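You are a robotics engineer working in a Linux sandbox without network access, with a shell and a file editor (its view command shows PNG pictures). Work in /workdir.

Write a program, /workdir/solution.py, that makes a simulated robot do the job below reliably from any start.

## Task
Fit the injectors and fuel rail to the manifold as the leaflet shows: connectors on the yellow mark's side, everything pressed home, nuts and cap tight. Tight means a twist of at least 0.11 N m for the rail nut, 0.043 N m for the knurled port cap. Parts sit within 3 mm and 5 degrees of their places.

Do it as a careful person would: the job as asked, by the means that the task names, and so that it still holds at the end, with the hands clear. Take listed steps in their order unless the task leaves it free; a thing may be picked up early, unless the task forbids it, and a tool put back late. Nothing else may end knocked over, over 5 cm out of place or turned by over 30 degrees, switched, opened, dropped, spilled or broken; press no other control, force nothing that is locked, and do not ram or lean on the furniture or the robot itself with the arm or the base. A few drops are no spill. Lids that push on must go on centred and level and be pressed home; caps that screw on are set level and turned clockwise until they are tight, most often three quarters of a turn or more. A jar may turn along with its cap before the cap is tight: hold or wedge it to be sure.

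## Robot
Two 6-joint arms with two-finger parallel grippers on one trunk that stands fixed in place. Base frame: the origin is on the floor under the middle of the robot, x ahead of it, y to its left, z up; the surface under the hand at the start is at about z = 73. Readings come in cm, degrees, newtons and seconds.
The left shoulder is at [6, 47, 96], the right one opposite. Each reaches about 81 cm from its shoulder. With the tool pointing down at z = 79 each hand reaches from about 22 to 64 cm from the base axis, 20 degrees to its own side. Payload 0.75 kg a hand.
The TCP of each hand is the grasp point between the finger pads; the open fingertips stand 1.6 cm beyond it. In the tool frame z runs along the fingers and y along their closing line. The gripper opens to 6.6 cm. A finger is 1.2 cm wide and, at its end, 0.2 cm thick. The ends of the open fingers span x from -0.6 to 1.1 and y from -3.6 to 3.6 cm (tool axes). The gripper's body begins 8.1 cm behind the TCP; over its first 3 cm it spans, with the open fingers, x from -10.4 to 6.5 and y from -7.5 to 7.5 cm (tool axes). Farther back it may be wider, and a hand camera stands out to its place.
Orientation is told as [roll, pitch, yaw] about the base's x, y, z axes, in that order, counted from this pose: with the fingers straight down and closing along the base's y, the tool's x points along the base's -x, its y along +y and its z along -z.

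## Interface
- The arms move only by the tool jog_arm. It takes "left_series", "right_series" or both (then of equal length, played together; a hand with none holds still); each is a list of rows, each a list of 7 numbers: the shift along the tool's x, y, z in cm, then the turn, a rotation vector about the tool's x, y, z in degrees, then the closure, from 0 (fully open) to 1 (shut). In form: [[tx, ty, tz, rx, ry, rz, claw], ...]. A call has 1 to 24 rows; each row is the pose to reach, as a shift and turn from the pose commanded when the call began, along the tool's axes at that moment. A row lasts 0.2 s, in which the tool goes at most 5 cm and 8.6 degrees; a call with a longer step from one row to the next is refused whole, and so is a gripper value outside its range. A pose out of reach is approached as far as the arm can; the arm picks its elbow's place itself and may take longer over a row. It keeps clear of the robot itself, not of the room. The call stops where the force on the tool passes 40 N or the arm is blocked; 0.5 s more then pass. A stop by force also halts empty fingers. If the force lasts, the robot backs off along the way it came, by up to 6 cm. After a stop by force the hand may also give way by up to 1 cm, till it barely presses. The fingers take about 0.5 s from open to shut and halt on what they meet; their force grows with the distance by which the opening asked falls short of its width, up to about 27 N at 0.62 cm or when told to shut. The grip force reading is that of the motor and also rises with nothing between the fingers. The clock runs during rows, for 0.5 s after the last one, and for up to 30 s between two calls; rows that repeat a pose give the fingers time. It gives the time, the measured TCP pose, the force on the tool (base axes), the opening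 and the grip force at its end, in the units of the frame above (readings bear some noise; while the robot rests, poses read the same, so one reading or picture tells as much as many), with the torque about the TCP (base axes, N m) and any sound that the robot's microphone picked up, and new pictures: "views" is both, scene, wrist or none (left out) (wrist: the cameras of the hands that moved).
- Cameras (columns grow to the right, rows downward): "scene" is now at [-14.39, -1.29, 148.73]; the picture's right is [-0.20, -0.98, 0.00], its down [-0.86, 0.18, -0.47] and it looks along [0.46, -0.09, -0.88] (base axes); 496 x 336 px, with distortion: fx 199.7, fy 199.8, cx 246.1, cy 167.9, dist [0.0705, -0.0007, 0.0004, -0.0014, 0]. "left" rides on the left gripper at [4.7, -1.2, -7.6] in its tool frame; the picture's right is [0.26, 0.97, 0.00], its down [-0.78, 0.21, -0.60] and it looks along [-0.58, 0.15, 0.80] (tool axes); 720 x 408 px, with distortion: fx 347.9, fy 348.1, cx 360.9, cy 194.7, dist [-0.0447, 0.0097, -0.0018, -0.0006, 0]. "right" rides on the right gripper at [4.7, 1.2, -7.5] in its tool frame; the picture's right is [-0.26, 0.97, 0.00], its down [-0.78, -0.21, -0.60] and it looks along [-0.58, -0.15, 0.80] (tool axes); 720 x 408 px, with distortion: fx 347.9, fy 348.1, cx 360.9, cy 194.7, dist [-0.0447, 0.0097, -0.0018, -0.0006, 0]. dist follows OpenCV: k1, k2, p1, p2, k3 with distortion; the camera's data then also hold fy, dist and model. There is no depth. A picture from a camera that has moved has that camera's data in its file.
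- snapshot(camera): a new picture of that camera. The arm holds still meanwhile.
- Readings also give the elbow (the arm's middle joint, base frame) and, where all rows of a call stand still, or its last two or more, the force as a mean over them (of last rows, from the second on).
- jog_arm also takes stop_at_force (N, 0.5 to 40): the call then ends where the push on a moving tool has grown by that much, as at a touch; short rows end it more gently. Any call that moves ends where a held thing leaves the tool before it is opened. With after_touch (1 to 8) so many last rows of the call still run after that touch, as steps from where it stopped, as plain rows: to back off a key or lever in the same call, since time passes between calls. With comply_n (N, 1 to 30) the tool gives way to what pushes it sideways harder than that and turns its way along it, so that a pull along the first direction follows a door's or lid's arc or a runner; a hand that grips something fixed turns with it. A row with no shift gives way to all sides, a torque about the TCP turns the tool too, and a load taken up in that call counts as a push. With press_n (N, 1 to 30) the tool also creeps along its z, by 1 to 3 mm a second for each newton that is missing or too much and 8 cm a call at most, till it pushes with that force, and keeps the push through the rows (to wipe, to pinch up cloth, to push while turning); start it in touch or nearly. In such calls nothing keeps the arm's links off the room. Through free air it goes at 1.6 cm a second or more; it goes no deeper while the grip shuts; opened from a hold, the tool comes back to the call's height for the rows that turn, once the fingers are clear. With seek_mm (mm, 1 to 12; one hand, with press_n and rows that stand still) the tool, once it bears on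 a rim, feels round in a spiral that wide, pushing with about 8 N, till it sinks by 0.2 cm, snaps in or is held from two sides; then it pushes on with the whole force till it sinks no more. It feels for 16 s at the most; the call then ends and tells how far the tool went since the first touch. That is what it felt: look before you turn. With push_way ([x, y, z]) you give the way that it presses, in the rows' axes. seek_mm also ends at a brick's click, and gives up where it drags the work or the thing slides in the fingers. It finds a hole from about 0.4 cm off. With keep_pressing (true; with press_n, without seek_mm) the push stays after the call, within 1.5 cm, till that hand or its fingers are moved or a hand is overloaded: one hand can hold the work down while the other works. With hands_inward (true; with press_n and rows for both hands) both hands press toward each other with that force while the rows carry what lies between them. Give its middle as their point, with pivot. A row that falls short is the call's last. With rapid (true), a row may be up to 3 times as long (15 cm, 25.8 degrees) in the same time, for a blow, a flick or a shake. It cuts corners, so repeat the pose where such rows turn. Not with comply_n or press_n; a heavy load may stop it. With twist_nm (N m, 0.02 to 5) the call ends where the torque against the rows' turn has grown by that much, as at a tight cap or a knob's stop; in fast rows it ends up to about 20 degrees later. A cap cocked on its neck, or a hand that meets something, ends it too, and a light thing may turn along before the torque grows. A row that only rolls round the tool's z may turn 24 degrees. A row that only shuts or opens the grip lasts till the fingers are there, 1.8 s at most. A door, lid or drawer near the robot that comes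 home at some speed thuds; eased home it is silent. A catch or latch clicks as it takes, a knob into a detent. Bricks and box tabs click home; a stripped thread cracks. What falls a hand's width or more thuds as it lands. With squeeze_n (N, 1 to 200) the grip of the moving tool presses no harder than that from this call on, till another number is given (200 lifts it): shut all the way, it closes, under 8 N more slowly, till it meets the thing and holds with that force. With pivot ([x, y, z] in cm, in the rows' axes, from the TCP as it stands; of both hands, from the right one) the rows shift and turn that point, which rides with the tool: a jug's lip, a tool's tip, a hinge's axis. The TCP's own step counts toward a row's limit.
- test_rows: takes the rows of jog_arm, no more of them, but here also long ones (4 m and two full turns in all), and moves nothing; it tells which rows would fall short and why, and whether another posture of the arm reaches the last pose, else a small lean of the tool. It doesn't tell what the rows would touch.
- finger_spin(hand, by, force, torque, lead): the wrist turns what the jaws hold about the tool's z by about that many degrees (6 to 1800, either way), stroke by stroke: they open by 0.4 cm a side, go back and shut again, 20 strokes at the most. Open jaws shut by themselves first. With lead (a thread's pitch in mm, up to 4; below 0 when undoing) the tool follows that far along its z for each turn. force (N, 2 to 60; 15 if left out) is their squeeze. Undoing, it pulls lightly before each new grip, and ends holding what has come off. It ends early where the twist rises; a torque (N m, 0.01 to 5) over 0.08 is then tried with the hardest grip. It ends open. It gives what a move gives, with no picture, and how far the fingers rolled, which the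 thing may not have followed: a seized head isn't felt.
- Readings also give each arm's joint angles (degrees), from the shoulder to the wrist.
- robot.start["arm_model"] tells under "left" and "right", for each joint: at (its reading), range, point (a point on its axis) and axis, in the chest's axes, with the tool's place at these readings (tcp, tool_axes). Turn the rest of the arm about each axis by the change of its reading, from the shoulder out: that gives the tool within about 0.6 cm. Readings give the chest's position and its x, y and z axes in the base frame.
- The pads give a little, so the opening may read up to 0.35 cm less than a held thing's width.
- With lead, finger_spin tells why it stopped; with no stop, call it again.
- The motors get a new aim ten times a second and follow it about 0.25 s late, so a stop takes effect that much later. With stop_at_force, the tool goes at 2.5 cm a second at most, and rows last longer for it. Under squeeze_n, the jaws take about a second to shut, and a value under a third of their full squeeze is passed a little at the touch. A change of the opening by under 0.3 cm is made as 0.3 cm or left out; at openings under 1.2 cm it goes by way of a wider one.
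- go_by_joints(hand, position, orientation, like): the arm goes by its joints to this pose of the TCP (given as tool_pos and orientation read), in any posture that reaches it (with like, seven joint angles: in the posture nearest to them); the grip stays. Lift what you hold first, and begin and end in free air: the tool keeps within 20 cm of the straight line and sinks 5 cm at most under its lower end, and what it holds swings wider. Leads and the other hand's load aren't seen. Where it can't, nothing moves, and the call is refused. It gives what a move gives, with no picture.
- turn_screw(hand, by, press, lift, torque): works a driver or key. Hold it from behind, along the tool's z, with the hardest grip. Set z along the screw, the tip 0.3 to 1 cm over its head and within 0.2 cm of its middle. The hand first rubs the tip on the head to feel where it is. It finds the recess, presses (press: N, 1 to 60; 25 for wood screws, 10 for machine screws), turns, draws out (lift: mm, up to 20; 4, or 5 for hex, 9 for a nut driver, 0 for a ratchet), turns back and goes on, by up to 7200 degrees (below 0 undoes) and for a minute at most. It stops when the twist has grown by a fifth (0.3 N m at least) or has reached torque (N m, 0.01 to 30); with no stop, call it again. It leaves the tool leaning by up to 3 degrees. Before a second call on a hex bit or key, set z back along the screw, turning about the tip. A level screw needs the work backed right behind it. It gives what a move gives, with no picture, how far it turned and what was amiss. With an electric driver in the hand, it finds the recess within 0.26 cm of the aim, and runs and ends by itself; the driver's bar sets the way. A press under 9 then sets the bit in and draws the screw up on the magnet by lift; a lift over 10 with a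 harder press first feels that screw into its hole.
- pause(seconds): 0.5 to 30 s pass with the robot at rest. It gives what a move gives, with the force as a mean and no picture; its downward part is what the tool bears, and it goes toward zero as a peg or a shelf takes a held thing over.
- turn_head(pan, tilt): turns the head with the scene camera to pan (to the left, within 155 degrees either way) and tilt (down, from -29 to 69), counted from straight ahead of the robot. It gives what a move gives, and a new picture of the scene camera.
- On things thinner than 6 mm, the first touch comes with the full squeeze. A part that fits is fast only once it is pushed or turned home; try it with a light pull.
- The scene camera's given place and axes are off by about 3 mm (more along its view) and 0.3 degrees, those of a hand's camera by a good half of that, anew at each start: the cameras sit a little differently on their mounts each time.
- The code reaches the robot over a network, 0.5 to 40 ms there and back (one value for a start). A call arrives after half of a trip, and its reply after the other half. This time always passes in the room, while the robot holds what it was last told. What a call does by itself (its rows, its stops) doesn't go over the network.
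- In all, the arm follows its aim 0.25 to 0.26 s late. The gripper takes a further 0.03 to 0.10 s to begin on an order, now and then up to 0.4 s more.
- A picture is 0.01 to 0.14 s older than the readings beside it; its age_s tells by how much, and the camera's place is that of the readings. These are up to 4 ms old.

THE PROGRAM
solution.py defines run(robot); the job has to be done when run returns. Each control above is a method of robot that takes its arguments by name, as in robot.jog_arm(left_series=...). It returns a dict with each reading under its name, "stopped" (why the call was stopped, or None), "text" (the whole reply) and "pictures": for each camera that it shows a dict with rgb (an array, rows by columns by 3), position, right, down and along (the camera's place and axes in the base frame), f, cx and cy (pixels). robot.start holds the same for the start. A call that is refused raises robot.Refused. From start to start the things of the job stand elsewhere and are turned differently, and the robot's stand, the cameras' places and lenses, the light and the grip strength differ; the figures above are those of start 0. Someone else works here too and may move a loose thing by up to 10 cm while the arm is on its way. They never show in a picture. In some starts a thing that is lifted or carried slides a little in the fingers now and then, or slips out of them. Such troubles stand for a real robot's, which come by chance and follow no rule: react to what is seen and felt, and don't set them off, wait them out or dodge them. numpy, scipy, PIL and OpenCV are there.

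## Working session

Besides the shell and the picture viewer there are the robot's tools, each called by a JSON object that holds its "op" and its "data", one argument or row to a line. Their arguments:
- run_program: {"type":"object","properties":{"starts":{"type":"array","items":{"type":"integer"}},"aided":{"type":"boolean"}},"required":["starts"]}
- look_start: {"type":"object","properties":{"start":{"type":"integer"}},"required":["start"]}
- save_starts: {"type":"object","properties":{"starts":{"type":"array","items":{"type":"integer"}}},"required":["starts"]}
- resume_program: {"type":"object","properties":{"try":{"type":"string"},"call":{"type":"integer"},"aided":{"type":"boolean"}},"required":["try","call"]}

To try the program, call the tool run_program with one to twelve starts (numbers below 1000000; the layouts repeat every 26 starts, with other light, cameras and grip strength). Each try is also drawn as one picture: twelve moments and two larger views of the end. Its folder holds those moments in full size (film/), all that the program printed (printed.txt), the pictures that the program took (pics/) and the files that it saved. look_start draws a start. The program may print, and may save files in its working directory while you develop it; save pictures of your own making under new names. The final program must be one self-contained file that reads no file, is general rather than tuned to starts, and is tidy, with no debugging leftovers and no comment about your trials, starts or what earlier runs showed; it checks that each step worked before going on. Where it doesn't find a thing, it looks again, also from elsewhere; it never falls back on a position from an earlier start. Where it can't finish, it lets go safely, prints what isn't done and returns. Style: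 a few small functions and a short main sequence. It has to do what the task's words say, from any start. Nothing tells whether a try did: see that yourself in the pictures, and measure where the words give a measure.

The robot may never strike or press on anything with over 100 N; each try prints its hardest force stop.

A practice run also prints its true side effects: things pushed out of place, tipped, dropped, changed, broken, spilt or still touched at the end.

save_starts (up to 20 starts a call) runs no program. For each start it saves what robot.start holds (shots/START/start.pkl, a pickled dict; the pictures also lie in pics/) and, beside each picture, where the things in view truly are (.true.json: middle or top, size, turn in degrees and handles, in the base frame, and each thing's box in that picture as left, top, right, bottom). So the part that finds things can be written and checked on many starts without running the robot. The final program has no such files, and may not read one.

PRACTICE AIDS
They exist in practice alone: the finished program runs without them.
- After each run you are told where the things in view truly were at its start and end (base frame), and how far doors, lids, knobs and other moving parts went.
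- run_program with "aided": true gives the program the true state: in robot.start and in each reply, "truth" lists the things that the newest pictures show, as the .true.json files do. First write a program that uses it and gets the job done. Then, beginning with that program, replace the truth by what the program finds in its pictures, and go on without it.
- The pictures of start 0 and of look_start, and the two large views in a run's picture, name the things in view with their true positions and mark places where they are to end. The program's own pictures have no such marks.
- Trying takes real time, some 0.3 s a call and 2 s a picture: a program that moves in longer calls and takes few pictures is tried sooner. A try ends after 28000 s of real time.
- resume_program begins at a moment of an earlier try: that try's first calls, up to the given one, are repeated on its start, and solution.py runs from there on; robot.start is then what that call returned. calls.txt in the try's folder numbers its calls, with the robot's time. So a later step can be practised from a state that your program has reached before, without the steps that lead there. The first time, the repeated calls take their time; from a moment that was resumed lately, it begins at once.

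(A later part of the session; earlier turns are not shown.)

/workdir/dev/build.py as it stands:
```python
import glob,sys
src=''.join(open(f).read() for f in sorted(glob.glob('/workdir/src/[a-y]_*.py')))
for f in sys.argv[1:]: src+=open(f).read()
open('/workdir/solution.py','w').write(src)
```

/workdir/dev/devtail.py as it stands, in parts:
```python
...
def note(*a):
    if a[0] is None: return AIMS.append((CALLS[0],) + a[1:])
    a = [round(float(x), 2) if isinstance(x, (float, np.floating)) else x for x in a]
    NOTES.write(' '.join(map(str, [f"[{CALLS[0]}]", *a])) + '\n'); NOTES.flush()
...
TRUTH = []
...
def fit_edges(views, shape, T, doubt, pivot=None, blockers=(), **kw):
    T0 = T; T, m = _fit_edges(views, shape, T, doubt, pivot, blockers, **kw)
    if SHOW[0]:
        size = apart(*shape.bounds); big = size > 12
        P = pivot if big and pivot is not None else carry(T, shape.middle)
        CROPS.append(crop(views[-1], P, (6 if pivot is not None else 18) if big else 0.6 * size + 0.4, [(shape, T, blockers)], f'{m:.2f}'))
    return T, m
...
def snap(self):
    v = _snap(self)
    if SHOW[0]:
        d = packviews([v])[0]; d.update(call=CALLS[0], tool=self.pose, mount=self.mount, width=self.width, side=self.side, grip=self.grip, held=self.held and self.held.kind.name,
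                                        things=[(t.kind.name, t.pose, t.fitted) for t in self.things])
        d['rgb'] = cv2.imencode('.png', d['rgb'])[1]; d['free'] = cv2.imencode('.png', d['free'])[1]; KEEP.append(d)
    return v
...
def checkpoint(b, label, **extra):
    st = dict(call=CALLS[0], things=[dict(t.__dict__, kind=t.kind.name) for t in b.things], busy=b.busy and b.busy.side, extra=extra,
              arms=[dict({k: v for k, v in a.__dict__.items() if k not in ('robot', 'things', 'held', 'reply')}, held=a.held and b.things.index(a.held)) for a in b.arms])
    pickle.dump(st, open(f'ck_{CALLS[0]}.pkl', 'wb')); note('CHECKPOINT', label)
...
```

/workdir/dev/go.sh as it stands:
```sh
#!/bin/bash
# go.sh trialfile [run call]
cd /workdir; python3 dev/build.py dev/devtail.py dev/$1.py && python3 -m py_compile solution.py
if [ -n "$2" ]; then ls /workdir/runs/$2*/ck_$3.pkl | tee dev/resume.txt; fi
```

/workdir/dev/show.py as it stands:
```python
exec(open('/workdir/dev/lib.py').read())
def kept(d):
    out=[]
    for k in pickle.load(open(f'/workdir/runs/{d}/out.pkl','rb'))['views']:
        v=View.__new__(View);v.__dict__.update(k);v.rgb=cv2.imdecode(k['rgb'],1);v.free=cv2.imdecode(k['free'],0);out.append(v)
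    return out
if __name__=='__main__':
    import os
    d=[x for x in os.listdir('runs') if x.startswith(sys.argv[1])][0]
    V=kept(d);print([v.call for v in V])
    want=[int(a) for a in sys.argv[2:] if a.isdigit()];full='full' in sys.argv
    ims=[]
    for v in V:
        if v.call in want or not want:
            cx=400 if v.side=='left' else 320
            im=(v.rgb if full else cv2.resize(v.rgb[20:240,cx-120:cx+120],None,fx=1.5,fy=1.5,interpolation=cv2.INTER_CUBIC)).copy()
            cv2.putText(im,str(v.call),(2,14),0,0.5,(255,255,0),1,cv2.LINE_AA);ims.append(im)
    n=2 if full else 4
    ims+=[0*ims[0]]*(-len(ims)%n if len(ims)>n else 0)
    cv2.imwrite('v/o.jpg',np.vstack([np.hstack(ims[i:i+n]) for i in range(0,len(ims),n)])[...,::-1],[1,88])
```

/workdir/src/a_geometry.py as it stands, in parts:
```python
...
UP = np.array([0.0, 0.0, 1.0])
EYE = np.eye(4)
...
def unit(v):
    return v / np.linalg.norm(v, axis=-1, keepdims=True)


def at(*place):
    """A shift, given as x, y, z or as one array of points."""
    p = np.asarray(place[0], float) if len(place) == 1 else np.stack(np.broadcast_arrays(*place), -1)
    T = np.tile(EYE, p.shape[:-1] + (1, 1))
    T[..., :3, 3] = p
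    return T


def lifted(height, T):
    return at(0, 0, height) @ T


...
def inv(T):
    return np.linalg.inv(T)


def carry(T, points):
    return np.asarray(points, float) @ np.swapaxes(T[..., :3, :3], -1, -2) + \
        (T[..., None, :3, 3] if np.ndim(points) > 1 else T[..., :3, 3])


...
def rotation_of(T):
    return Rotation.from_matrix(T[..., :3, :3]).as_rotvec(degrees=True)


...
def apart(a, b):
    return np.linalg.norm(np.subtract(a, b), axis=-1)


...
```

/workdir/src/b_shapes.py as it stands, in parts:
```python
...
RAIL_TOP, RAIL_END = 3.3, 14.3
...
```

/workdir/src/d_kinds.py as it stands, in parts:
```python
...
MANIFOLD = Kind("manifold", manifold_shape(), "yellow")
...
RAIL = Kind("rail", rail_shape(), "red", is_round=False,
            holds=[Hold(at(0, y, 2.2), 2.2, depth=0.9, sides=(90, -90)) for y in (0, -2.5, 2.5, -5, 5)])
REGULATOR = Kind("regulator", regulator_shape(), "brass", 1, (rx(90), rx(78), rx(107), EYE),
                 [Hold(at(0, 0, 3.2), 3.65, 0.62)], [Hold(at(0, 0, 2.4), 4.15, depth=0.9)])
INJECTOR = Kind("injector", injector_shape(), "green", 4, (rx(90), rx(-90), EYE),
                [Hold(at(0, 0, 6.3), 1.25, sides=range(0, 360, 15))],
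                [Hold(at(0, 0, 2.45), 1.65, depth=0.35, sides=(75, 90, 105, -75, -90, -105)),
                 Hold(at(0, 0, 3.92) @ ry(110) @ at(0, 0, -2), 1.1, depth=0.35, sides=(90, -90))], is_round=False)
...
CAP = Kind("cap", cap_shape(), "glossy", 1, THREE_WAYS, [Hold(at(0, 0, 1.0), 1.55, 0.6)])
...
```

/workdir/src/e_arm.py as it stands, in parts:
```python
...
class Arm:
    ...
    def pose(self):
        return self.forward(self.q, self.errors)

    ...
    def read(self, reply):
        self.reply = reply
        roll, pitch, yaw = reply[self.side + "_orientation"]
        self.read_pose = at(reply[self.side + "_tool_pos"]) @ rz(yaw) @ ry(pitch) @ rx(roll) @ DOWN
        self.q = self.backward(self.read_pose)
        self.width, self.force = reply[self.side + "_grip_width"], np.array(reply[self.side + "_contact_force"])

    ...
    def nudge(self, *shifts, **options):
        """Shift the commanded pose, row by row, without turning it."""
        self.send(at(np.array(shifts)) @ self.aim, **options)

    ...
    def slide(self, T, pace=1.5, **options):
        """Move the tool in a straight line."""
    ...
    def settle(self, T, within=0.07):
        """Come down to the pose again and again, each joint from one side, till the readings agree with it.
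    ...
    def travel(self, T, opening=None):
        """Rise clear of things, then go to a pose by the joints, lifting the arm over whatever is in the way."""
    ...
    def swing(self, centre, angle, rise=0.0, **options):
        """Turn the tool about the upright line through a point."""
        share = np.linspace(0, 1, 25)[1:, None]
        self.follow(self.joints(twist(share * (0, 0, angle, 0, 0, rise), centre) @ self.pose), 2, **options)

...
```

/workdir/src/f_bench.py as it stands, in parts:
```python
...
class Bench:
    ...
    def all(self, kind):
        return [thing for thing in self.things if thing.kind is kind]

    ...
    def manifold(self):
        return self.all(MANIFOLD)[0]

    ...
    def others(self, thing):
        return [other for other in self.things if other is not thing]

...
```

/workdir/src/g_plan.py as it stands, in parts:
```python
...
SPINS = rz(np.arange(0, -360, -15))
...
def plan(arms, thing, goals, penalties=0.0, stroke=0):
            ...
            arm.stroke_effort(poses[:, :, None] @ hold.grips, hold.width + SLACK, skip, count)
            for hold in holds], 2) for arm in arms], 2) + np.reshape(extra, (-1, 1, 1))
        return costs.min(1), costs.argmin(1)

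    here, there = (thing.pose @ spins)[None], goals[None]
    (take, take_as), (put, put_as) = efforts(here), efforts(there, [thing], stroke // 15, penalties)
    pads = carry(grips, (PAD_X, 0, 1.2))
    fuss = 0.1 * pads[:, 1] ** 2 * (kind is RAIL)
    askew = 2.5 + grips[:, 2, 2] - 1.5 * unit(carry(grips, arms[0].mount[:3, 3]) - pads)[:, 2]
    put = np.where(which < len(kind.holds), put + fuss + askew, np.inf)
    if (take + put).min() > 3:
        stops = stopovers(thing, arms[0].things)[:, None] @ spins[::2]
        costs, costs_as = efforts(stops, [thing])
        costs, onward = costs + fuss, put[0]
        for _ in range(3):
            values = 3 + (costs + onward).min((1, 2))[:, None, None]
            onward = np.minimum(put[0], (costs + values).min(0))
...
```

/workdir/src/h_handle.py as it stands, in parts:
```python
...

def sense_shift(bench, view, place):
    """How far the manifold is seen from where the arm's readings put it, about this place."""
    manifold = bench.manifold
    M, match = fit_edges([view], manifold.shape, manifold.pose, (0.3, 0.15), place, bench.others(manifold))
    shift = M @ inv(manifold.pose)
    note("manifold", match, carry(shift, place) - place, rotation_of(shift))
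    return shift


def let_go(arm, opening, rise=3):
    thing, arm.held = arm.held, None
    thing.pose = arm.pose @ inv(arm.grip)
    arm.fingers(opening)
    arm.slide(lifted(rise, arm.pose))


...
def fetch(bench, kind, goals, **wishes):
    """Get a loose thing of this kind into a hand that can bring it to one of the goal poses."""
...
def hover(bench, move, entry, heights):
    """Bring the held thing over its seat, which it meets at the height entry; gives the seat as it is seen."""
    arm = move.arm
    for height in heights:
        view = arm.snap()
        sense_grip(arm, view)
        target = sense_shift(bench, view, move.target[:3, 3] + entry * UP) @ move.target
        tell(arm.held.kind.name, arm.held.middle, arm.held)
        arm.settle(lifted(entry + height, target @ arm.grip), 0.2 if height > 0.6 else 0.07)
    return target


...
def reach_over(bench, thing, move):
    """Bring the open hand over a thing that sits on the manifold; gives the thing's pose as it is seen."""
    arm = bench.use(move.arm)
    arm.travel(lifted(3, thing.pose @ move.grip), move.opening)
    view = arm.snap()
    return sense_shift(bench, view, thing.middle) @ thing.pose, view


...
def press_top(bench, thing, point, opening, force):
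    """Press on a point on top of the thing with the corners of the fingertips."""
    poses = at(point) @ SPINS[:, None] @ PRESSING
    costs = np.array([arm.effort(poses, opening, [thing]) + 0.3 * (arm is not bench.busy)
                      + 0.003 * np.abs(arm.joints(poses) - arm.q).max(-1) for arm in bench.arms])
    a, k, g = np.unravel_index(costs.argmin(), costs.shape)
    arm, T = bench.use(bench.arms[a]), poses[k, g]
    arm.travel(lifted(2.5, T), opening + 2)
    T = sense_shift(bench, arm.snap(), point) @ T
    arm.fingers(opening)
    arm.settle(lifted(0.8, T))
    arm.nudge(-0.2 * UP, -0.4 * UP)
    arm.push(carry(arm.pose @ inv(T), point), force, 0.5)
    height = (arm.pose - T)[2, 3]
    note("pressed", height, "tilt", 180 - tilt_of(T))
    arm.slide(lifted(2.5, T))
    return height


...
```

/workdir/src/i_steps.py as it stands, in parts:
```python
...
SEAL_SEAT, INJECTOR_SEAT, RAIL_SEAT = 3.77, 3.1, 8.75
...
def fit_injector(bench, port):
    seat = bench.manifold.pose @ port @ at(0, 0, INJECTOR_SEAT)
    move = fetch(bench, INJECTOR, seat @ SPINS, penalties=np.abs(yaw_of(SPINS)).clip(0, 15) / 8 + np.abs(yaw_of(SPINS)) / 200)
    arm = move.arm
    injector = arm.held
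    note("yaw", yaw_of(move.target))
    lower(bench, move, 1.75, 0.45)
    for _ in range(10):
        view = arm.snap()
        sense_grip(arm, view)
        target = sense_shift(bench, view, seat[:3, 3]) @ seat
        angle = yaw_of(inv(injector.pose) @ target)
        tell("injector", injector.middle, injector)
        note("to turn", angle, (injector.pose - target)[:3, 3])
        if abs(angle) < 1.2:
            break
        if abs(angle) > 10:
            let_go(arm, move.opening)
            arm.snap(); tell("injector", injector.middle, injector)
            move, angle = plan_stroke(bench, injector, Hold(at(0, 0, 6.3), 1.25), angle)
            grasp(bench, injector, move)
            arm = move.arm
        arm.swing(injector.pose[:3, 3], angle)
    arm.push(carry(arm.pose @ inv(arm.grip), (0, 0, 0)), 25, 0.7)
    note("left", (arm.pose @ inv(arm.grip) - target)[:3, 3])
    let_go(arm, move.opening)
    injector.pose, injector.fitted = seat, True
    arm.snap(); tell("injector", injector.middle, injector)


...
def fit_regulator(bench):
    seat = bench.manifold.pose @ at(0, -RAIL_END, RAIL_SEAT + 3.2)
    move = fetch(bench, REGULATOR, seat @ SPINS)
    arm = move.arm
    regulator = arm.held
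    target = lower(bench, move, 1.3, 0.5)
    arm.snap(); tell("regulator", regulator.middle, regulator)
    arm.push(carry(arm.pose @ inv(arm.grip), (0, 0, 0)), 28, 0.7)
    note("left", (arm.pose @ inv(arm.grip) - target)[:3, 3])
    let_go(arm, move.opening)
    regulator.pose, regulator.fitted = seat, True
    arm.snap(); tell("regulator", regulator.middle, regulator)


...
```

```bash
cd /workdir && grep -v -E "hover|\] settle \[[0-9. ]*\]|manifold" runs/026_start0/notes.txt | cut -c1-170 | head -150
```

```text
[773] inspect nut 0.37 [ 49.73 -28.25  72.94] 0.28
[773] plan nut right direct cost 0.32 0.25 pitch 15.0 top True hold 0
[782] shut 1.33 26.7 [ 0.04  0.06 -0.01] [ 0.01 -0.12 -0.13]
[786] in hand 0.61 [-0.08  0.05 -0.04] [0.46 0.23 0.02]
[786]    truth rail nut [50.6, -13.1, 89.4] [88.8, 89.9] tilt 2 yaw -14.0 mine [ 51.05 -12.89  89.64] 1.22 15.4
[789] in hand 0.62 [-0.01  0.01  0.02] [ 0.29 -0.13 -0.01]
[789]    truth rail nut [50.7, -13.0, 87.7] [87.2, 88.2] tilt 1 yaw -14.0 mine [ 51.16 -12.84  87.97] 0.18 14.73
[795] set down at [ 0.11 -0.01  0.84] F [-0.6  0.5 14.4] M [-0.25  0.35 -0.09] Mz_tool 0.05 w 1.33
[796]    truth rail nut [50.7, -13.0, 86.2] [85.7, 86.7] tilt 0 yaw -15.0
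[797] swung at [ 50.58 -12.29  87.81] F [-16.3 -16.3   2.6] M [ 0.29 -0.15  0.11] Mz_tool -0.02 w 1.33
[798]    truth rail nut [50.7, -13.0, 86.2] [85.7, 86.7] tilt 0 yaw -75.0
[799] pulled at [ 50.56 -12.28  87.82] F [  2.6   2.2 -12.1] M [ 0.35 -0.23  0.11] Mz_tool 0.0 w 1.33
[800]    truth rail nut [50.7, -13.0, 86.2] [85.7, 86.7] tilt 0 yaw -75.0
[803] CHECKPOINT nut started
[803] stroke right 0.17 7.5 8
[810] stroke 119.81 1.51 1.51 0.02 [ 0.16 -0.03 -0.04] 
[812]    truth rail nut [50.7, -13.0, 86.2] [85.7, 86.7] tilt 0 yaw 164.0
[817] stroke 239.44 1.51 1.51 0.0 [ 0.13 -0.   -0.04] 
[819]    truth rail nut [50.7, -13.0, 86.1] [85.6, 86.6] tilt 0 yaw 42.0
[825] stroke 359.42 1.51 1.51 -0.02 [ 0.15 -0.02  0.03] 
[827]    truth rail nut [50.7, -13.0, 86.1] [85.6, 86.6] tilt 0 yaw -78.0
[835] stroke 479.12 1.5 1.5 0.01 [ 0.07 -0.01 -0.07] 
[837]    truth rail nut [50.7, -13.0, 86.1] [85.6, 86.6] tilt 0 yaw 160.0
[843] stroke 598.97 1.48 1.33 -0.03 [-0.11  0.04 -0.1 ] 
[845]    truth rail nut [50.7, -13.0, 86.0] [85.5, 86.5] tilt 0 yaw 15.0
[852] stroke 718.62 1.33 1.33 0.01 [ 0.17 -0.   -0.13] 
[854]    truth rail nut [50.7, -13.0, 86.0] [85.5, 86.5] tilt 0 yaw -105.0
[859] stroke 838.63 1.33 1.33 0.01 [ 0.11 -0.01 -0.17] 
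[861]    truth rail nut [50.7, -13.0, 85.9] [85.4, 86.4] tilt 0 yaw 135.0
[868] stroke 958.73 1.33 1.33 -0.0 [ 0.16 -0.04 -0.07] 
[870]    truth rail nut [50.7, -13.0, 85.9] [85.4, 86.4] tilt 0 yaw 15.0
[875] stroke 1078.03 1.33 1.33 0.04 [ 0.09  0.01 -0.09] 
[877]    truth rail nut [50.7, -13.0, 85.8] [85.3, 86.3] tilt 0 yaw -104.0
[882] stroke 1197.96 1.33 1.33 0.01 [ 0.1  -0.03 -0.23] 
[884]    truth rail nut [50.7, -13.0, 85.8] [85.3, 86.3] tilt 0 yaw 135.0
[889] stroke 1317.97 1.33 1.33 0.01 [ 0.18 -0.03 -0.13] 
[891]    truth rail nut [50.7, -13.0, 85.8] [85.3, 86.3] tilt 0 yaw 15.0
[900] stroke 1437.71 1.33 1.33 -0.02 [ 0.13 -0.03  0.05] 
[902]    truth rail nut [50.7, -13.0, 85.7] [85.2, 86.2] tilt 0 yaw -105.0
[908] stroke 1557.17 1.33 1.33 -0.0 [ 0.09  0.   -0.2 ] 
[910]    truth rail nut [50.7, -13.0, 85.7] [85.2, 86.2] tilt 0 yaw 136.0
[916] stroke 1677.0 1.33 1.33 0.01 [ 0.09 -0.01 -0.14] 
[918]    truth rail nut [50.7, -13.0, 85.6] [85.1, 86.1] tilt 0 yaw 15.0
[924] stroke 1796.73 1.33 1.33 -0.04 [ 0.1  -0.03 -0.08] 
[926]    truth rail nut [50.7, -13.0, 85.6] [85.1, 86.1] tilt 0 yaw -105.0
[933] stroke 1916.64 1.33 1.33 0.01 [ 0.19 -0.03 -0.04] 
[935]    truth rail nut [50.7, -13.0, 85.6] [85.1, 86.1] tilt 0 yaw 135.0
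[944] stroke 2036.04 1.33 1.33 -0.01 [ 0.23 -0.05 -0.2 ] 
[946]    truth rail nut [50.7, -13.0, 85.5] [85.0, 86.0] tilt 0 yaw 16.0
[952] stroke 2155.29 1.33 1.5 -0.06 [-0.    0.02  0.02] 
[954]    truth rail nut [50.7, -13.0, 85.5] [85.0, 86.0] tilt 0 yaw -5.0
[959]    ! jog_arm stopped in row 4 (right hand): the torque grew by the amount asked; 
[959] stroke 2176.97 1.48 1.33 -0.0 [ 0.02 -0.08 -0.18]  the torque grew by the amount asked; the commande
[961]    truth rail nut [50.7, -13.0, 85.5] [85.0, 86.0] tilt 0 yaw -5.0
[966] stroke 2295.52 1.5 1.5 -0.04 [ 0.07  0.   -0.19] 
[968]    truth rail nut [50.7, -13.0, 85.5] [85.0, 86.0] tilt 0 yaw -6.0
[973]    ! jog_arm stopped in row 6 (right hand): the torque grew by the amount asked; 
[973] stroke 2320.29 1.5 1.34 -0.14 [ 0.04  0.03 -0.11]  the torque grew by the amount asked; the commande
[975]    truth rail nut [50.7, -13.0, 85.5] [85.0, 86.0] tilt 0 yaw -6.0
[980] stroke 2439.94 1.5 1.5 -0.06 [-0.02  0.02 -0.15] 
[982]    truth rail nut [50.7, -13.0, 85.5] [85.0, 86.0] tilt 0 yaw -7.0
[988] stroke 2559.23 1.5 1.5 -0.07 [-0.11  0.04 -0.17] 
[990]    truth rail nut [50.7, -13.0, 85.5] [85.0, 86.0] tilt 0 yaw -7.0
[996]    ! jog_arm stopped in row 6 (right hand): the torque grew by the amount asked; 
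[996] stroke 2585.4 1.5 1.34 -0.1 [ 0.02  0.01 -0.2 ]  the torque grew by the amount asked; the commande
[998]    truth rail nut [50.7, -13.0, 85.5] [85.0, 86.0] tilt 0 yaw -7.0
[1003] stroke 2705.22 1.5 1.5 -0.1 [-0.04  0.01 -0.01] 
[1005]    truth rail nut [50.7, -13.0, 85.5] [85.0, 86.0] tilt 0 yaw -8.0
[1011]    ! jog_arm stopped in row 6 (right hand): the torque grew by the amount asked; 
[1011] stroke 2730.17 1.5 1.33 0.01 [ 0.04 -0.05 -0.19]  the torque grew by the amount asked; the commande
[1013]    truth rail nut [50.7, -13.0, 85.5] [85.0, 86.0] tilt 0 yaw -8.0
[1018] stroke 2849.22 1.5 1.5 -0.04 [ 0.02  0.   -0.21] 
[1020]    truth rail nut [50.7, -13.0, 85.5] [85.0, 86.0] tilt 0 yaw -8.0
[1025] stroke 2968.3 1.5 1.5 -0.09 [ 0.01 -0.01 -0.06] 
[1027]    truth rail nut [50.7, -13.0, 85.5] [85.0, 86.0] tilt 0 yaw -9.0
[1032] stroke 3087.97 1.5 1.5 -0.07 [-0.07  0.04 -0.07] 
[1034]    truth rail nut [50.7, -13.0, 85.5] [85.0, 86.0] tilt 0 yaw -9.0
[1035] CHECKPOINT nut
[1040] inspect nut 0.4 [ 60.78 -25.79  72.98] 0.22
[1040] plan nut right direct cost 0.36 1.53 pitch 37.5 top False hold 0
[1048] shut 1.33 27.1 [-0.15  0.02 -0.03] [-0.05 -0.01  0.13]
[1051] in hand 0.62 [0.07 0.   0.01] [-0.04 -0.43 -0.  ]
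[1051]    truth rail nut [50.8, 3.2, 89.2] [88.7, 89.7] tilt 1 yaw -134.0 mine [50.98  3.46 89.2 ] 0.84 75.31
[1055] in hand 0.59 [ 0.01 -0.   -0.  ] [ 0.04  0.23 -0.01]
[1055]    truth rail nut [50.7, 3.0, 87.9] [87.4, 88.4] tilt 0 yaw -134.0 mine [50.98  3.25 87.93] 0.55 75.23
[1059] set down at [0.06 0.03 0.75] F [-0.5 -1.6 10.8] M [-0.42  0.32  0.2 ] Mz_tool -0.03 w 1.33
[1060]    truth rail nut [50.7, 3.0, 86.2] [85.7, 86.7] tilt 0 yaw -134.0
[1061] swung at [50.45  3.15 87.91] F [-10.2 -18.6  -0.3] M [0.37 0.04 0.14] Mz_tool 0.11 w 1.33
[1062]    truth rail nut [50.7, 3.0, 86.2] [85.7, 86.7] tilt 0 yaw 165.0
[1063] pulled at [50.42  3.14 87.93] F [  4.6   3.5 -12.1] M [ 0.04 -0.13 -0.02] Mz_tool 0.02 w 1.33
[1064]    truth rail nut [50.7, 3.0, 86.2] [85.7, 86.7] tilt 0 yaw 165.0
[1067] CHECKPOINT nut started
[1067] stroke left 0.75 30.0 8
[1079] stroke 119.9 1.33 1.33 0.02 [ 0.12  0.   -0.25] 
[1081]    truth rail nut [50.7, 3.0, 86.2] [85.7, 86.7] tilt 0 yaw 45.0
[1087] stroke 239.85 1.33 1.33 0.05 [ 0.15  0.09 -0.3 ] 
[1089]    truth rail nut [50.7, 3.0, 86.1] [85.6, 86.6] tilt 0 yaw -75.0
[1098] stroke 360.39 1.33 1.33 0.07 [ 0.16  0.16 -0.21] 
[1100]    truth rail nut [50.7, 3.0, 86.1] [85.6, 86.6] tilt 0 yaw 164.0
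[1105] stroke 480.19 1.33 1.33 0.04 [ 0.11 -0.03 -0.04] 
[1107]    truth rail nut [50.7, 3.0, 86.1] [85.6, 86.6] tilt 0 yaw 45.0
[1116] stroke 599.93 1.33 1.33 0.07 [ 0.12 -0.02 -0.05] 
[1118]    truth rail nut [50.7, 3.0, 86.0] [85.5, 86.5] tilt 0 yaw -75.0
[1127] stroke 719.43 1.33 1.33 0.08 [0.13 0.01 0.01] 
[1129]    truth rail nut [50.7, 3.0, 86.0] [85.5, 86.5] tilt 0 yaw 165.0
[1136] stroke 838.87 1.33 1.33 0.07 [ 0.1  -0.02 -0.26] 
[1138]    truth rail nut [50.7, 3.0, 85.9] [85.4, 86.4] tilt 0 yaw 45.0
[1146] stroke 958.87 1.33 1.33 0.09 [ 0.13 -0.01  0.07] 
[1148]    truth rail nut [50.7, 3.0, 85.9] [85.4, 86.4] tilt 0 yaw -75.0
[1157] stroke 1078.01 1.33 1.33 0.03 [0.15 0.12 0.08] 
[1159]    truth rail nut [50.7, 3.0, 85.9] [85.4, 86.4] tilt 0 yaw 166.0
[1168] stroke 1197.76 1.33 1.33 0.08 [ 0.12 -0.01 -0.14] 
[1170]    truth rail nut [50.7, 3.0, 85.8] [85.3, 86.3] tilt 0 yaw 45.0
[1177] stroke 1317.66 1.33 1.33 0.1 [ 0.13 -0.02 -0.04] 
[1179]    truth rail nut [50.7, 3.0, 85.8] [85.3, 86.3] tilt 0 yaw -75.0
[1187] stroke 1437.45 1.33 1.33 0.09 [ 0.15  0.05 -0.21] 
[1189]    truth rail nut [50.7, 3.0, 85.7] [85.2, 86.2] tilt 0 yaw 165.0
[1194] stroke 1557.3 1.33 1.33 0.01 [ 0.12  0.07 -0.2 ] 
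[1196]    truth rail nut [50.7, 3.0, 85.7] [85.2, 86.2] tilt 0 yaw 45.0
[1201] stroke 1677.19 1.33 1.33 0.05 [ 0.11 -0.07 -0.05] 
[1203]    truth rail nut [50.7, 3.0, 85.6] [85.1, 86.1] tilt 0 yaw -75.0
[1208] stroke 1796.54 1.33 1.33 0.09 [ 0.14 -0.   -0.21] 
[1210]    truth rail nut [50.7, 3.0, 85.6] [85.1, 86.1] tilt 0 yaw 165.0
[1216] stroke 1916.44 1.33 1.33 0.01 [ 0.11  0.   -0.18] 
[1218]    truth rail nut [50.7, 3.0, 85.6] [85.1, 86.1] tilt 0 yaw 45.0
[1226] stroke 2036.63 1.33 1.33 0.07 [ 0.1  -0.04 -0.13] 
[1228]    truth rail nut [50.7, 3.0, 85.5] [85.0, 86.0] tilt 0 yaw -75.0
[1233]    ! jog_arm stopped in row 8 (left hand): the torque grew by the amount asked; 
[1233] stroke 2082.36 1.33 1.33 0.02 [0.   0.1  0.07] the torque grew by the amount asked; the commanded
[1235]    truth rail nut [50.7, 3.0, 85.5] [85.0, 86.0] tilt 0 yaw -120.0
[1244] stroke 2199.5 1.45 1.34 -0.21 [0.17 0.32 0.04] 
[1246]    truth rail nut [50.7, 3.0, 85.5] [85.0, 86.0] tilt 0 yaw -125.0
[1252] stroke 2317.7 1.41 1.38 -0.25 [0.1  0.01 0.06] 
[1254]    truth rail nut [50.7, 3.0, 85.5] [85.0, 86.0] tilt 0 yaw -125.0
[1262] stroke 2436.44 1.39 1.38 -0.23 [ 0.11 -0.03 -0.08] 
[1264]    truth rail nut [50.7, 3.0, 85.5] [85.0, 86.0] tilt 0 yaw -126.0
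[1272] stroke 2554.79 1.39 1.38 -0.23 [ 0.15  0.24 -0.01] 
[1274]    truth rail nut [50.7, 3.0, 85.5] [85.0, 86.0] tilt 0 yaw -126.0
[1280] stroke 2673.28 1.39 1.34 -0.18 [0.18 0.35 0.03] 
[1282]    truth rail nut [50.7, 3.0, 85.5] [85.0, 86.0] tilt 0 yaw -127.0
[1288]    ! jog_arm stopped in row 10 (left hand): the torque grew by the amount asked; 
[1288] stroke 2728.21 1.38 1.34 -0.17 [ 0.05  0.05 -0.05]  the torque grew by the amount asked; the commande
[1290]    truth rail nut [50.7, 3.0, 85.5] [85.0, 86.0] tilt 0 yaw -127.0
[1300] stroke 2846.46 1.38 1.34 -0.24 [ 0.09 -0.07  0.12] 
[1302]    truth rail nut [50.7, 3.0, 85.5] [85.0, 86.0] tilt 0 yaw -127.0
[1312]    ! jog_arm stopped in row 17 (left hand): the held thing left the tool; 
[1312] stroke 2964.5 1.38 0.0 0.07 [ 0.77  1.27 -0.45]  the held thing left the tool; the commanded pose 
[1314]    truth rail nut [50.7, 3.0, 85.5] [85.0, 86.0] tilt 0 yaw -128.0
[1320]    ! jog_arm stopped in row 2 (left hand): the torque grew by the amount asked; 
[1320] stroke 2964.86 1.36 1.38 -0.1 [0.01 0.01 0.03] the torque grew by the amount asked; the commanded
```

```bash
cd /workdir && grep -v -E "\] settle \[[0-9. ]*\]|manifold" runs/026_start0/notes.txt | awk -F'[][]' '$2>1335' | cut -c1-170 | head -90; grep -c crack runs/026_start0/notes.txt
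```

```text
[1337] shut 4.1 27.6 [-0.04  0.03 -0.09] [-0.27 -0.22  0.03]
[1340] in hand 0.2 [-0.14  0.02 -0.05] [ 0.28 -1.01 -0.  ]
[1349] inspect regulator 0.29 [34.69  2.02 75.61] 106.82
[1349] plan regulator right relay cost 0.01 3.1 pitch 135.0 top False hold 1
[1352] hover 0.29 [-0.03  0.17 -0.09] [-1.18  0.   -0.7 ]
[1354] hover 0.23 [-0.01  0.02  0.03] [-0.33 -0.13 -0.6 ]
[1360] shut 4.05 26.7 [-0.1  -0.01 -0.04] [-0.13  0.01 -0.02]
[1363] in hand 0.2 [-0.05  0.01 -0.  ] [-0.76 -1.12 -0.15]
[1374] inspect regulator 0.39 [ 35.48 -20.24  75.65] 105.64
[1374] plan regulator right direct cost 0.06 0.54 pitch 52.5 top True hold 0
[1376] hover 0.67 [-0.01 -0.02  0.21] [1.9  1.28 0.04]
[1378] hover 0.65 [ 0.01 -0.03  0.05] [0.41 0.25 0.08]
[1382] shut 3.49 26.8 [ 0.09 -0.15  0.02] [ 0.37 -0.04 -0.11]
[1385] in hand 0.75 [-0.07 -0.   -0.04] [ 0.42  1.17 -0.03]
[1385]    truth egulator [46.4, -19.4, 91.6] [88.9, 94.3] tilt 2 yaw -164.0 mine [ 46.76 -19.21  91.64] 1.28 0.06
[1389] in hand 0.75 [-0.  0. -0.] [ 0.15 -0.04  0.  ]
[1389]    truth egulator [46.5, -19.2, 89.8] [87.2, 92.5] tilt 1 yaw -164.0 mine [ 46.86 -18.96  89.85] 0.3 0.02
[1392] in hand 0.74 [0.01 0.   0.01] [ 0.24 -0.21  0.01]
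[1392] lowered [-0.07  0.03  0.4 ] [0.  0.9 4.3]
[1393]    truth egulator [46.4, -19.3, 87.9] [85.2, 90.5] tilt 1 yaw -164.0 mine [ 46.8  -19.07  87.9 ] 0.55 0.08
[1397]    ! jog_arm heard: snap
[1397] push 4.3 [ 6.1 10.6 16.  20.5] [0.05 0.07 0.15 0.24] [-0.05 -0.08] [ 2.4  0.  24.8]
[1398] left [-0.11  0.    0.17]
[1401]    truth egulator [46.4, -19.3, 87.7] [85.1, 90.3] tilt 0 yaw -164.0 mine [ 46.87 -19.07  87.52] 0.01 0.04
[1401] CHECKPOINT regulator
[1405] inspect cap 0.63 [ 40.15 -15.08  73.01] 0.61
[1405] plan cap right direct cost 0.0 1.98 pitch 45.0 top False hold 0
[1407] hover 0.74 [ 0.07 -0.02 -0.  ] [-0.59 -0.61 -0.01]
[1409] hover 0.71 [-0.01  0.02  0.04] [-0.52 -0.71 -0.01]
[1413] shut 1.5 27.0 [ 0.06  0.03 -0.05] [-0.06 -0.17 -0.08]
[1417] in hand 0.78 [-0.02  0.01  0.01] [-0.25 -0.54  0.  ]
[1417]    truth port cap [46.8, 9.2, 90.0] [89.2, 90.8] tilt 2 yaw -72.0 mine [47.02  9.42 90.06] 0.43 89.71
[1420] in hand 0.77 [-0. -0. -0.] [-0.17 -0.05 -0.  ]
[1420]    truth port cap [46.5, 9.3, 88.2] [87.4, 89.0] tilt 3 yaw -71.0 mine [46.68  9.57 88.25] 0.22 90.08
[1426] set down at [0.05 0.24 0.88] F [ 0.  -1.1  9. ] M [-0.38  0.28  0.24] Mz_tool 0.03 w 1.51
[1427]    truth port cap [46.6, 9.5, 87.0] [86.2, 87.9] tilt 8 yaw -71.0
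[1428] swung at [46.35  9.34 88.36] F [ -9.2 -18.1   1.9] M [0.25 0.02 0.14] Mz_tool 0.06 w 1.51
[1429]    truth port cap [46.7, 9.4, 86.9] [86.0, 87.9] tilt 12 yaw -131.0
[1430] pulled at [46.42  9.47 88.99] F [ 5.2 10.6 -6.8] M [ 0.24 -0.24  0.2 ] Mz_tool -0.08 w 1.51
[1431]    truth port cap [46.7, 9.5, 87.6] [86.6, 88.5] tilt 12 yaw -130.0
[1434] in hand 0.73 [-0.11  0.02  0.09] [-0.2   5.37  0.09]
[1434]    truth port cap [46.8, 9.3, 88.6] [87.6, 89.6] tilt 12 yaw -71.0 mine [47.    9.47 88.67] 5.24 90.09
[1441] set down at [-0.07  0.02  0.54] F [-2.  -4.   8.7] M [-0.26  0.2   0.25] Mz_tool -0.0 w 1.51
[1442]    truth port cap [46.6, 9.3, 86.6] [85.8, 87.5] tilt 6 yaw -72.0
[1443] swung at [46.22  9.24 88.04] F [-10.5 -20.2   6. ] M [0.21 0.08 0.13] Mz_tool 0.09 w 1.5
[1444]    truth port cap [46.6, 9.3, 86.6] [85.8, 87.5] tilt 6 yaw -131.0
[1445] pulled at [46.2   9.21 88.13] F [ 2.2  3.  -9.6] M [ 0.18 -0.13  0.24] Mz_tool -0.09 w 1.51
[1446]    truth port cap [46.6, 9.3, 86.8] [85.9, 87.6] tilt 6 yaw -132.0
[1448]    ! jog_arm heard: thud
[1449] CHECKPOINT cap started
[1449] stroke left 0.11 0.0 8
[1459]    ! jog_arm stopped in row 3 (left hand): the torque grew by the amount asked; 
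[1459] stroke 17.42 0.66 0.7 0.09 [ 0.1  -0.02 -0.19] the torque grew by the amount asked; the commanded
[1471]    ! jog_arm stopped in row 4 (left hand): the torque grew by the amount asked; 
[1471] stroke 41.24 0.66 0.66 0.06 [ 0.11  0.14 -0.17] the torque grew by the amount asked; the commanded
[1474] CHECKPOINT cap
[1474] cpu 14.11
0
```

```bash
cd /workdir && python3 dev/show.py 026 1409 1417 1420 1427 1431 1442 1446 1451 >/dev/null; grep -E "^\[14(1[7-9]|[2-4][0-9])\] (settle|manifold)" runs/026_start0/notes.txt
```

```text
[1417] manifold 0.0 [0. 0. 0.] [-0. -0. -0.]
[1419] settle [0.18]
[1420] manifold 0.0 [0. 0. 0.] [-0. -0. -0.]
[1425] settle [0.09 0.13 0.27 0.09 0.07]
[1434] manifold 0.0 [0. 0. 0.] [-0. -0. -0.]
[1440] settle [0.2  0.1  0.19 0.3  0.14]
```

View /workdir/v/o.jpg

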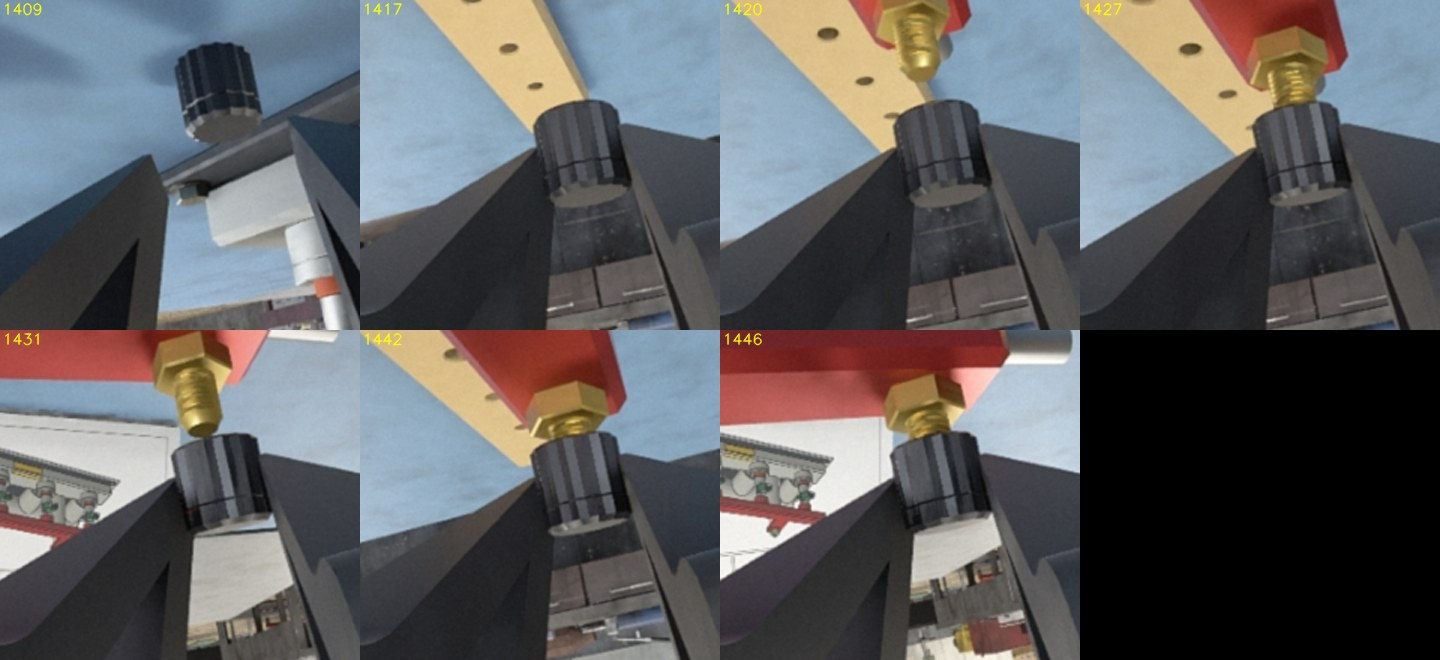

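```bash
cd /workdir && python3 - <<'EOF'
p='src/h_handle.py';s=open(p).read()
old=s[s.index("def sense_shift("):s.index("def let_go")]
new='''def sense_shift(bench, view, kind, place):
    """How far what bears this kind of thing is seen from where the arm's readings put it, about this place."""
    base = bench.all(RAIL if kind in (REGULATOR, CAP) else MANIFOLD)[0]
    T, match = fit_edges([view], base.shape, base.pose, (0.3, 0.15), place, bench.others(base))
    shift = T @ inv(base.pose)
    note("manifold", match, carry(shift, place) - place, rotation_of(shift))
    return shift if match > 0.35 else EYE


'''
s=s.replace(old,new)
s=s.replace("sense_shift(bench, view, move.target[:3, 3] + entry * UP)","sense_shift(bench, view, arm.held.kind, move.target[:3, 3] + entry * UP)")
s=s.replace("sense_shift(bench, view, thing.middle)","sense_shift(bench, view, thing.kind, thing.middle)")
s=s.replace("sense_shift(bench, arm.snap(), point)","sense_shift(bench, arm.snap(), thing.kind, point)")
open(p,'w').write(s)
p='src/g_plan.py';s=open(p).read()
s=s.replace("askew = 2.5 + grips[:, 2, 2] - 1.5 * unit(carry(grips, arms[0].mount[:3, 3]) - pads)[:, 2]","askew = 1 + grips[:, 2, 2] + 5 * (1 - unit(carry(grips, arms[0].mount[:3, 3]) - pads)[:, 2])")
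open(p,'w').write(s)
p='src/i_steps.py';s=open(p).read()
s=s.replace("sense_shift(bench, view, seat[:3, 3])","sense_shift(bench, view, INJECTOR, seat[:3, 3])").replace("RAIL_SEAT + 3.2)","RAIL_SEAT + 3.3)")
open(p,'w').write(s)
EOF
cat > dev/x3.py <<'EOF'


def tr(near):
    for t in TRUTH:
        if 'cap' in t['name'] and apart(t['centre'], near) < 4.5: return (t['centre'], t['foot_top_z'], t['tilt'], t['yaw'])


def trial(b):
    seat = b.manifold.pose @ at(0, RAIL_END, RAIL_SEAT + 3.7)
    move = fetch(b, CAP, seat @ SPINS, stroke=60)
    arm = move.arm; cap = arm.held; entry = 1.0
    arm.travel(lifted(entry + 3, move.target @ arm.grip))
    checkpoint(b, 'cap over', target=move.target, opening=move.opening)
    for off in ((0, 0), (0.1, 0), (-0.1, 0), (0, 0.1), (0, -0.1), (0.2, 0), (0, 0.2), (-0.2, 0), (0, -0.2)):
        target = hover(b, move, entry, (1.2, 0.5))
        arm.settle(at(*off, entry + 0.45) @ target @ arm.grip)
        arm.nudge(*np.outer(np.linspace(0.2, 1.6, 8), -UP))
        c = target[:3, 3]
        F = arm.force[2]; d = (arm.pose @ inv(arm.grip) - target)[:3, 3]; arm.snap(); note('OFF', off, 'down', d, F, tr(c))
        arm.swing(c, -60, -0.2)
        height = arm.pose[2, 3]
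        arm.snap(); note('   swung', tr(c))
        arm.slide(lifted(1.0, arm.pose), 0.3)
        F = arm.force[2]; rise = arm.pose[2, 3] - height; arm.snap(); note('   pulled', rise, F, tr(c))
        if rise < 0.4:
            arm.slide(lifted(-rise, arm.pose))
            arm.swing(c, 90, 0.3)
            arm.slide(lifted(1.5, arm.pose), 0.3)
            arm.snap(); note('   undone', arm.width, tr(c))
            if arm.width < 1 or arm.pose[2, 3] < height + 0.7: break
        arm.slide(lifted(entry + 1.5, move.target @ arm.grip))
EOF
dev/go.sh x3 026 1401
```

```text
/workdir/runs/026_start0/ck_1401.pkl
```

{"op": "resume_program", "data": {
  "try": "026_start0",
  "call": 1401,
  "aided": true
}}

```text
start 0: the program ran to its end; ended at 2569 s after 220 calls; force stops 0; side effects: w port cap is still touched; picture: runs/027_start0/film.png
truly, at the start (base frame, cm): orange injector seal middle [60.0, 28.0, 73.5], turned 131.0 degrees; orange injector seal middle [43.3, 33.1, 73.5], turned -151.0 degrees; orange injector seal middle [33.9, 38.0, 73.5], turned 87.0 degrees; orange injector seal middle [36.5, 25.8, 73.5], turned 62.0 degrees; rail spacer middle [39.1, 0.3, 74.2], turned 111.0 degrees; rail spacer middle [54.2, -47.1, 74.2], turned -170.0 degrees; red fuel rail middle [31.6, -6.9, 75.3], turned -91.0 degrees; tested injector middle [55.3, 13.2, 74.1], turned 17.0 degrees; tested injector middle [33.8, 16.5, 73.9], turned 26.0 degrees; tested injector middle [67.5, 31.4, 73.9], turned 122.0 degrees; tested injector middle [62.7, 41.2, 73.9], turned -62.0 degrees; rail nut middle [60.4, -26.1, 73.5], turned -149.0 degrees; rail nut middle [49.3, -28.5, 73.5], turned 35.0 degrees; pressure regulator middle [48.0, 16.7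, 75.0], turned 168.0 degrees; knurled port cap middle [39.8, -15.3, 73.8], turned 169.0 degrees; drilled board middle [53.0, 27.5, 74.2], turned -90.0 degrees
truly, at the end (base frame, cm): rail spacer middle [50.7, 3.0, 83.3], turned 153.0 degrees; red fuel rail middle [48.7, -4.1, 84.2], turned -90.0 degrees; tested injector middle [45.5, -17.0, 79.6], turned -88.0 degrees; tested injector middle [45.5, -9.1, 79.6], turned -86.0 degrees; tested injector middle [45.5, -1.0, 79.6], turned -90.0 degrees; tested injector middle [45.5, 7.0, 79.6], turned -88.0 degrees; rail nut middle [50.7, 3.0, 85.5], turned -128.0 degrees; pressure regulator middle [46.4, -19.3, 87.7], turned -164.0 degrees; knurled port cap middle [46.4, 9.2, 88.9], turned -76.0 degrees; drilled board middle [53.0, 27.5, 74.2], turned -90.0 degrees; leaflet middle [75.9, -5.9, 86.3], turned -100.0 degrees
```

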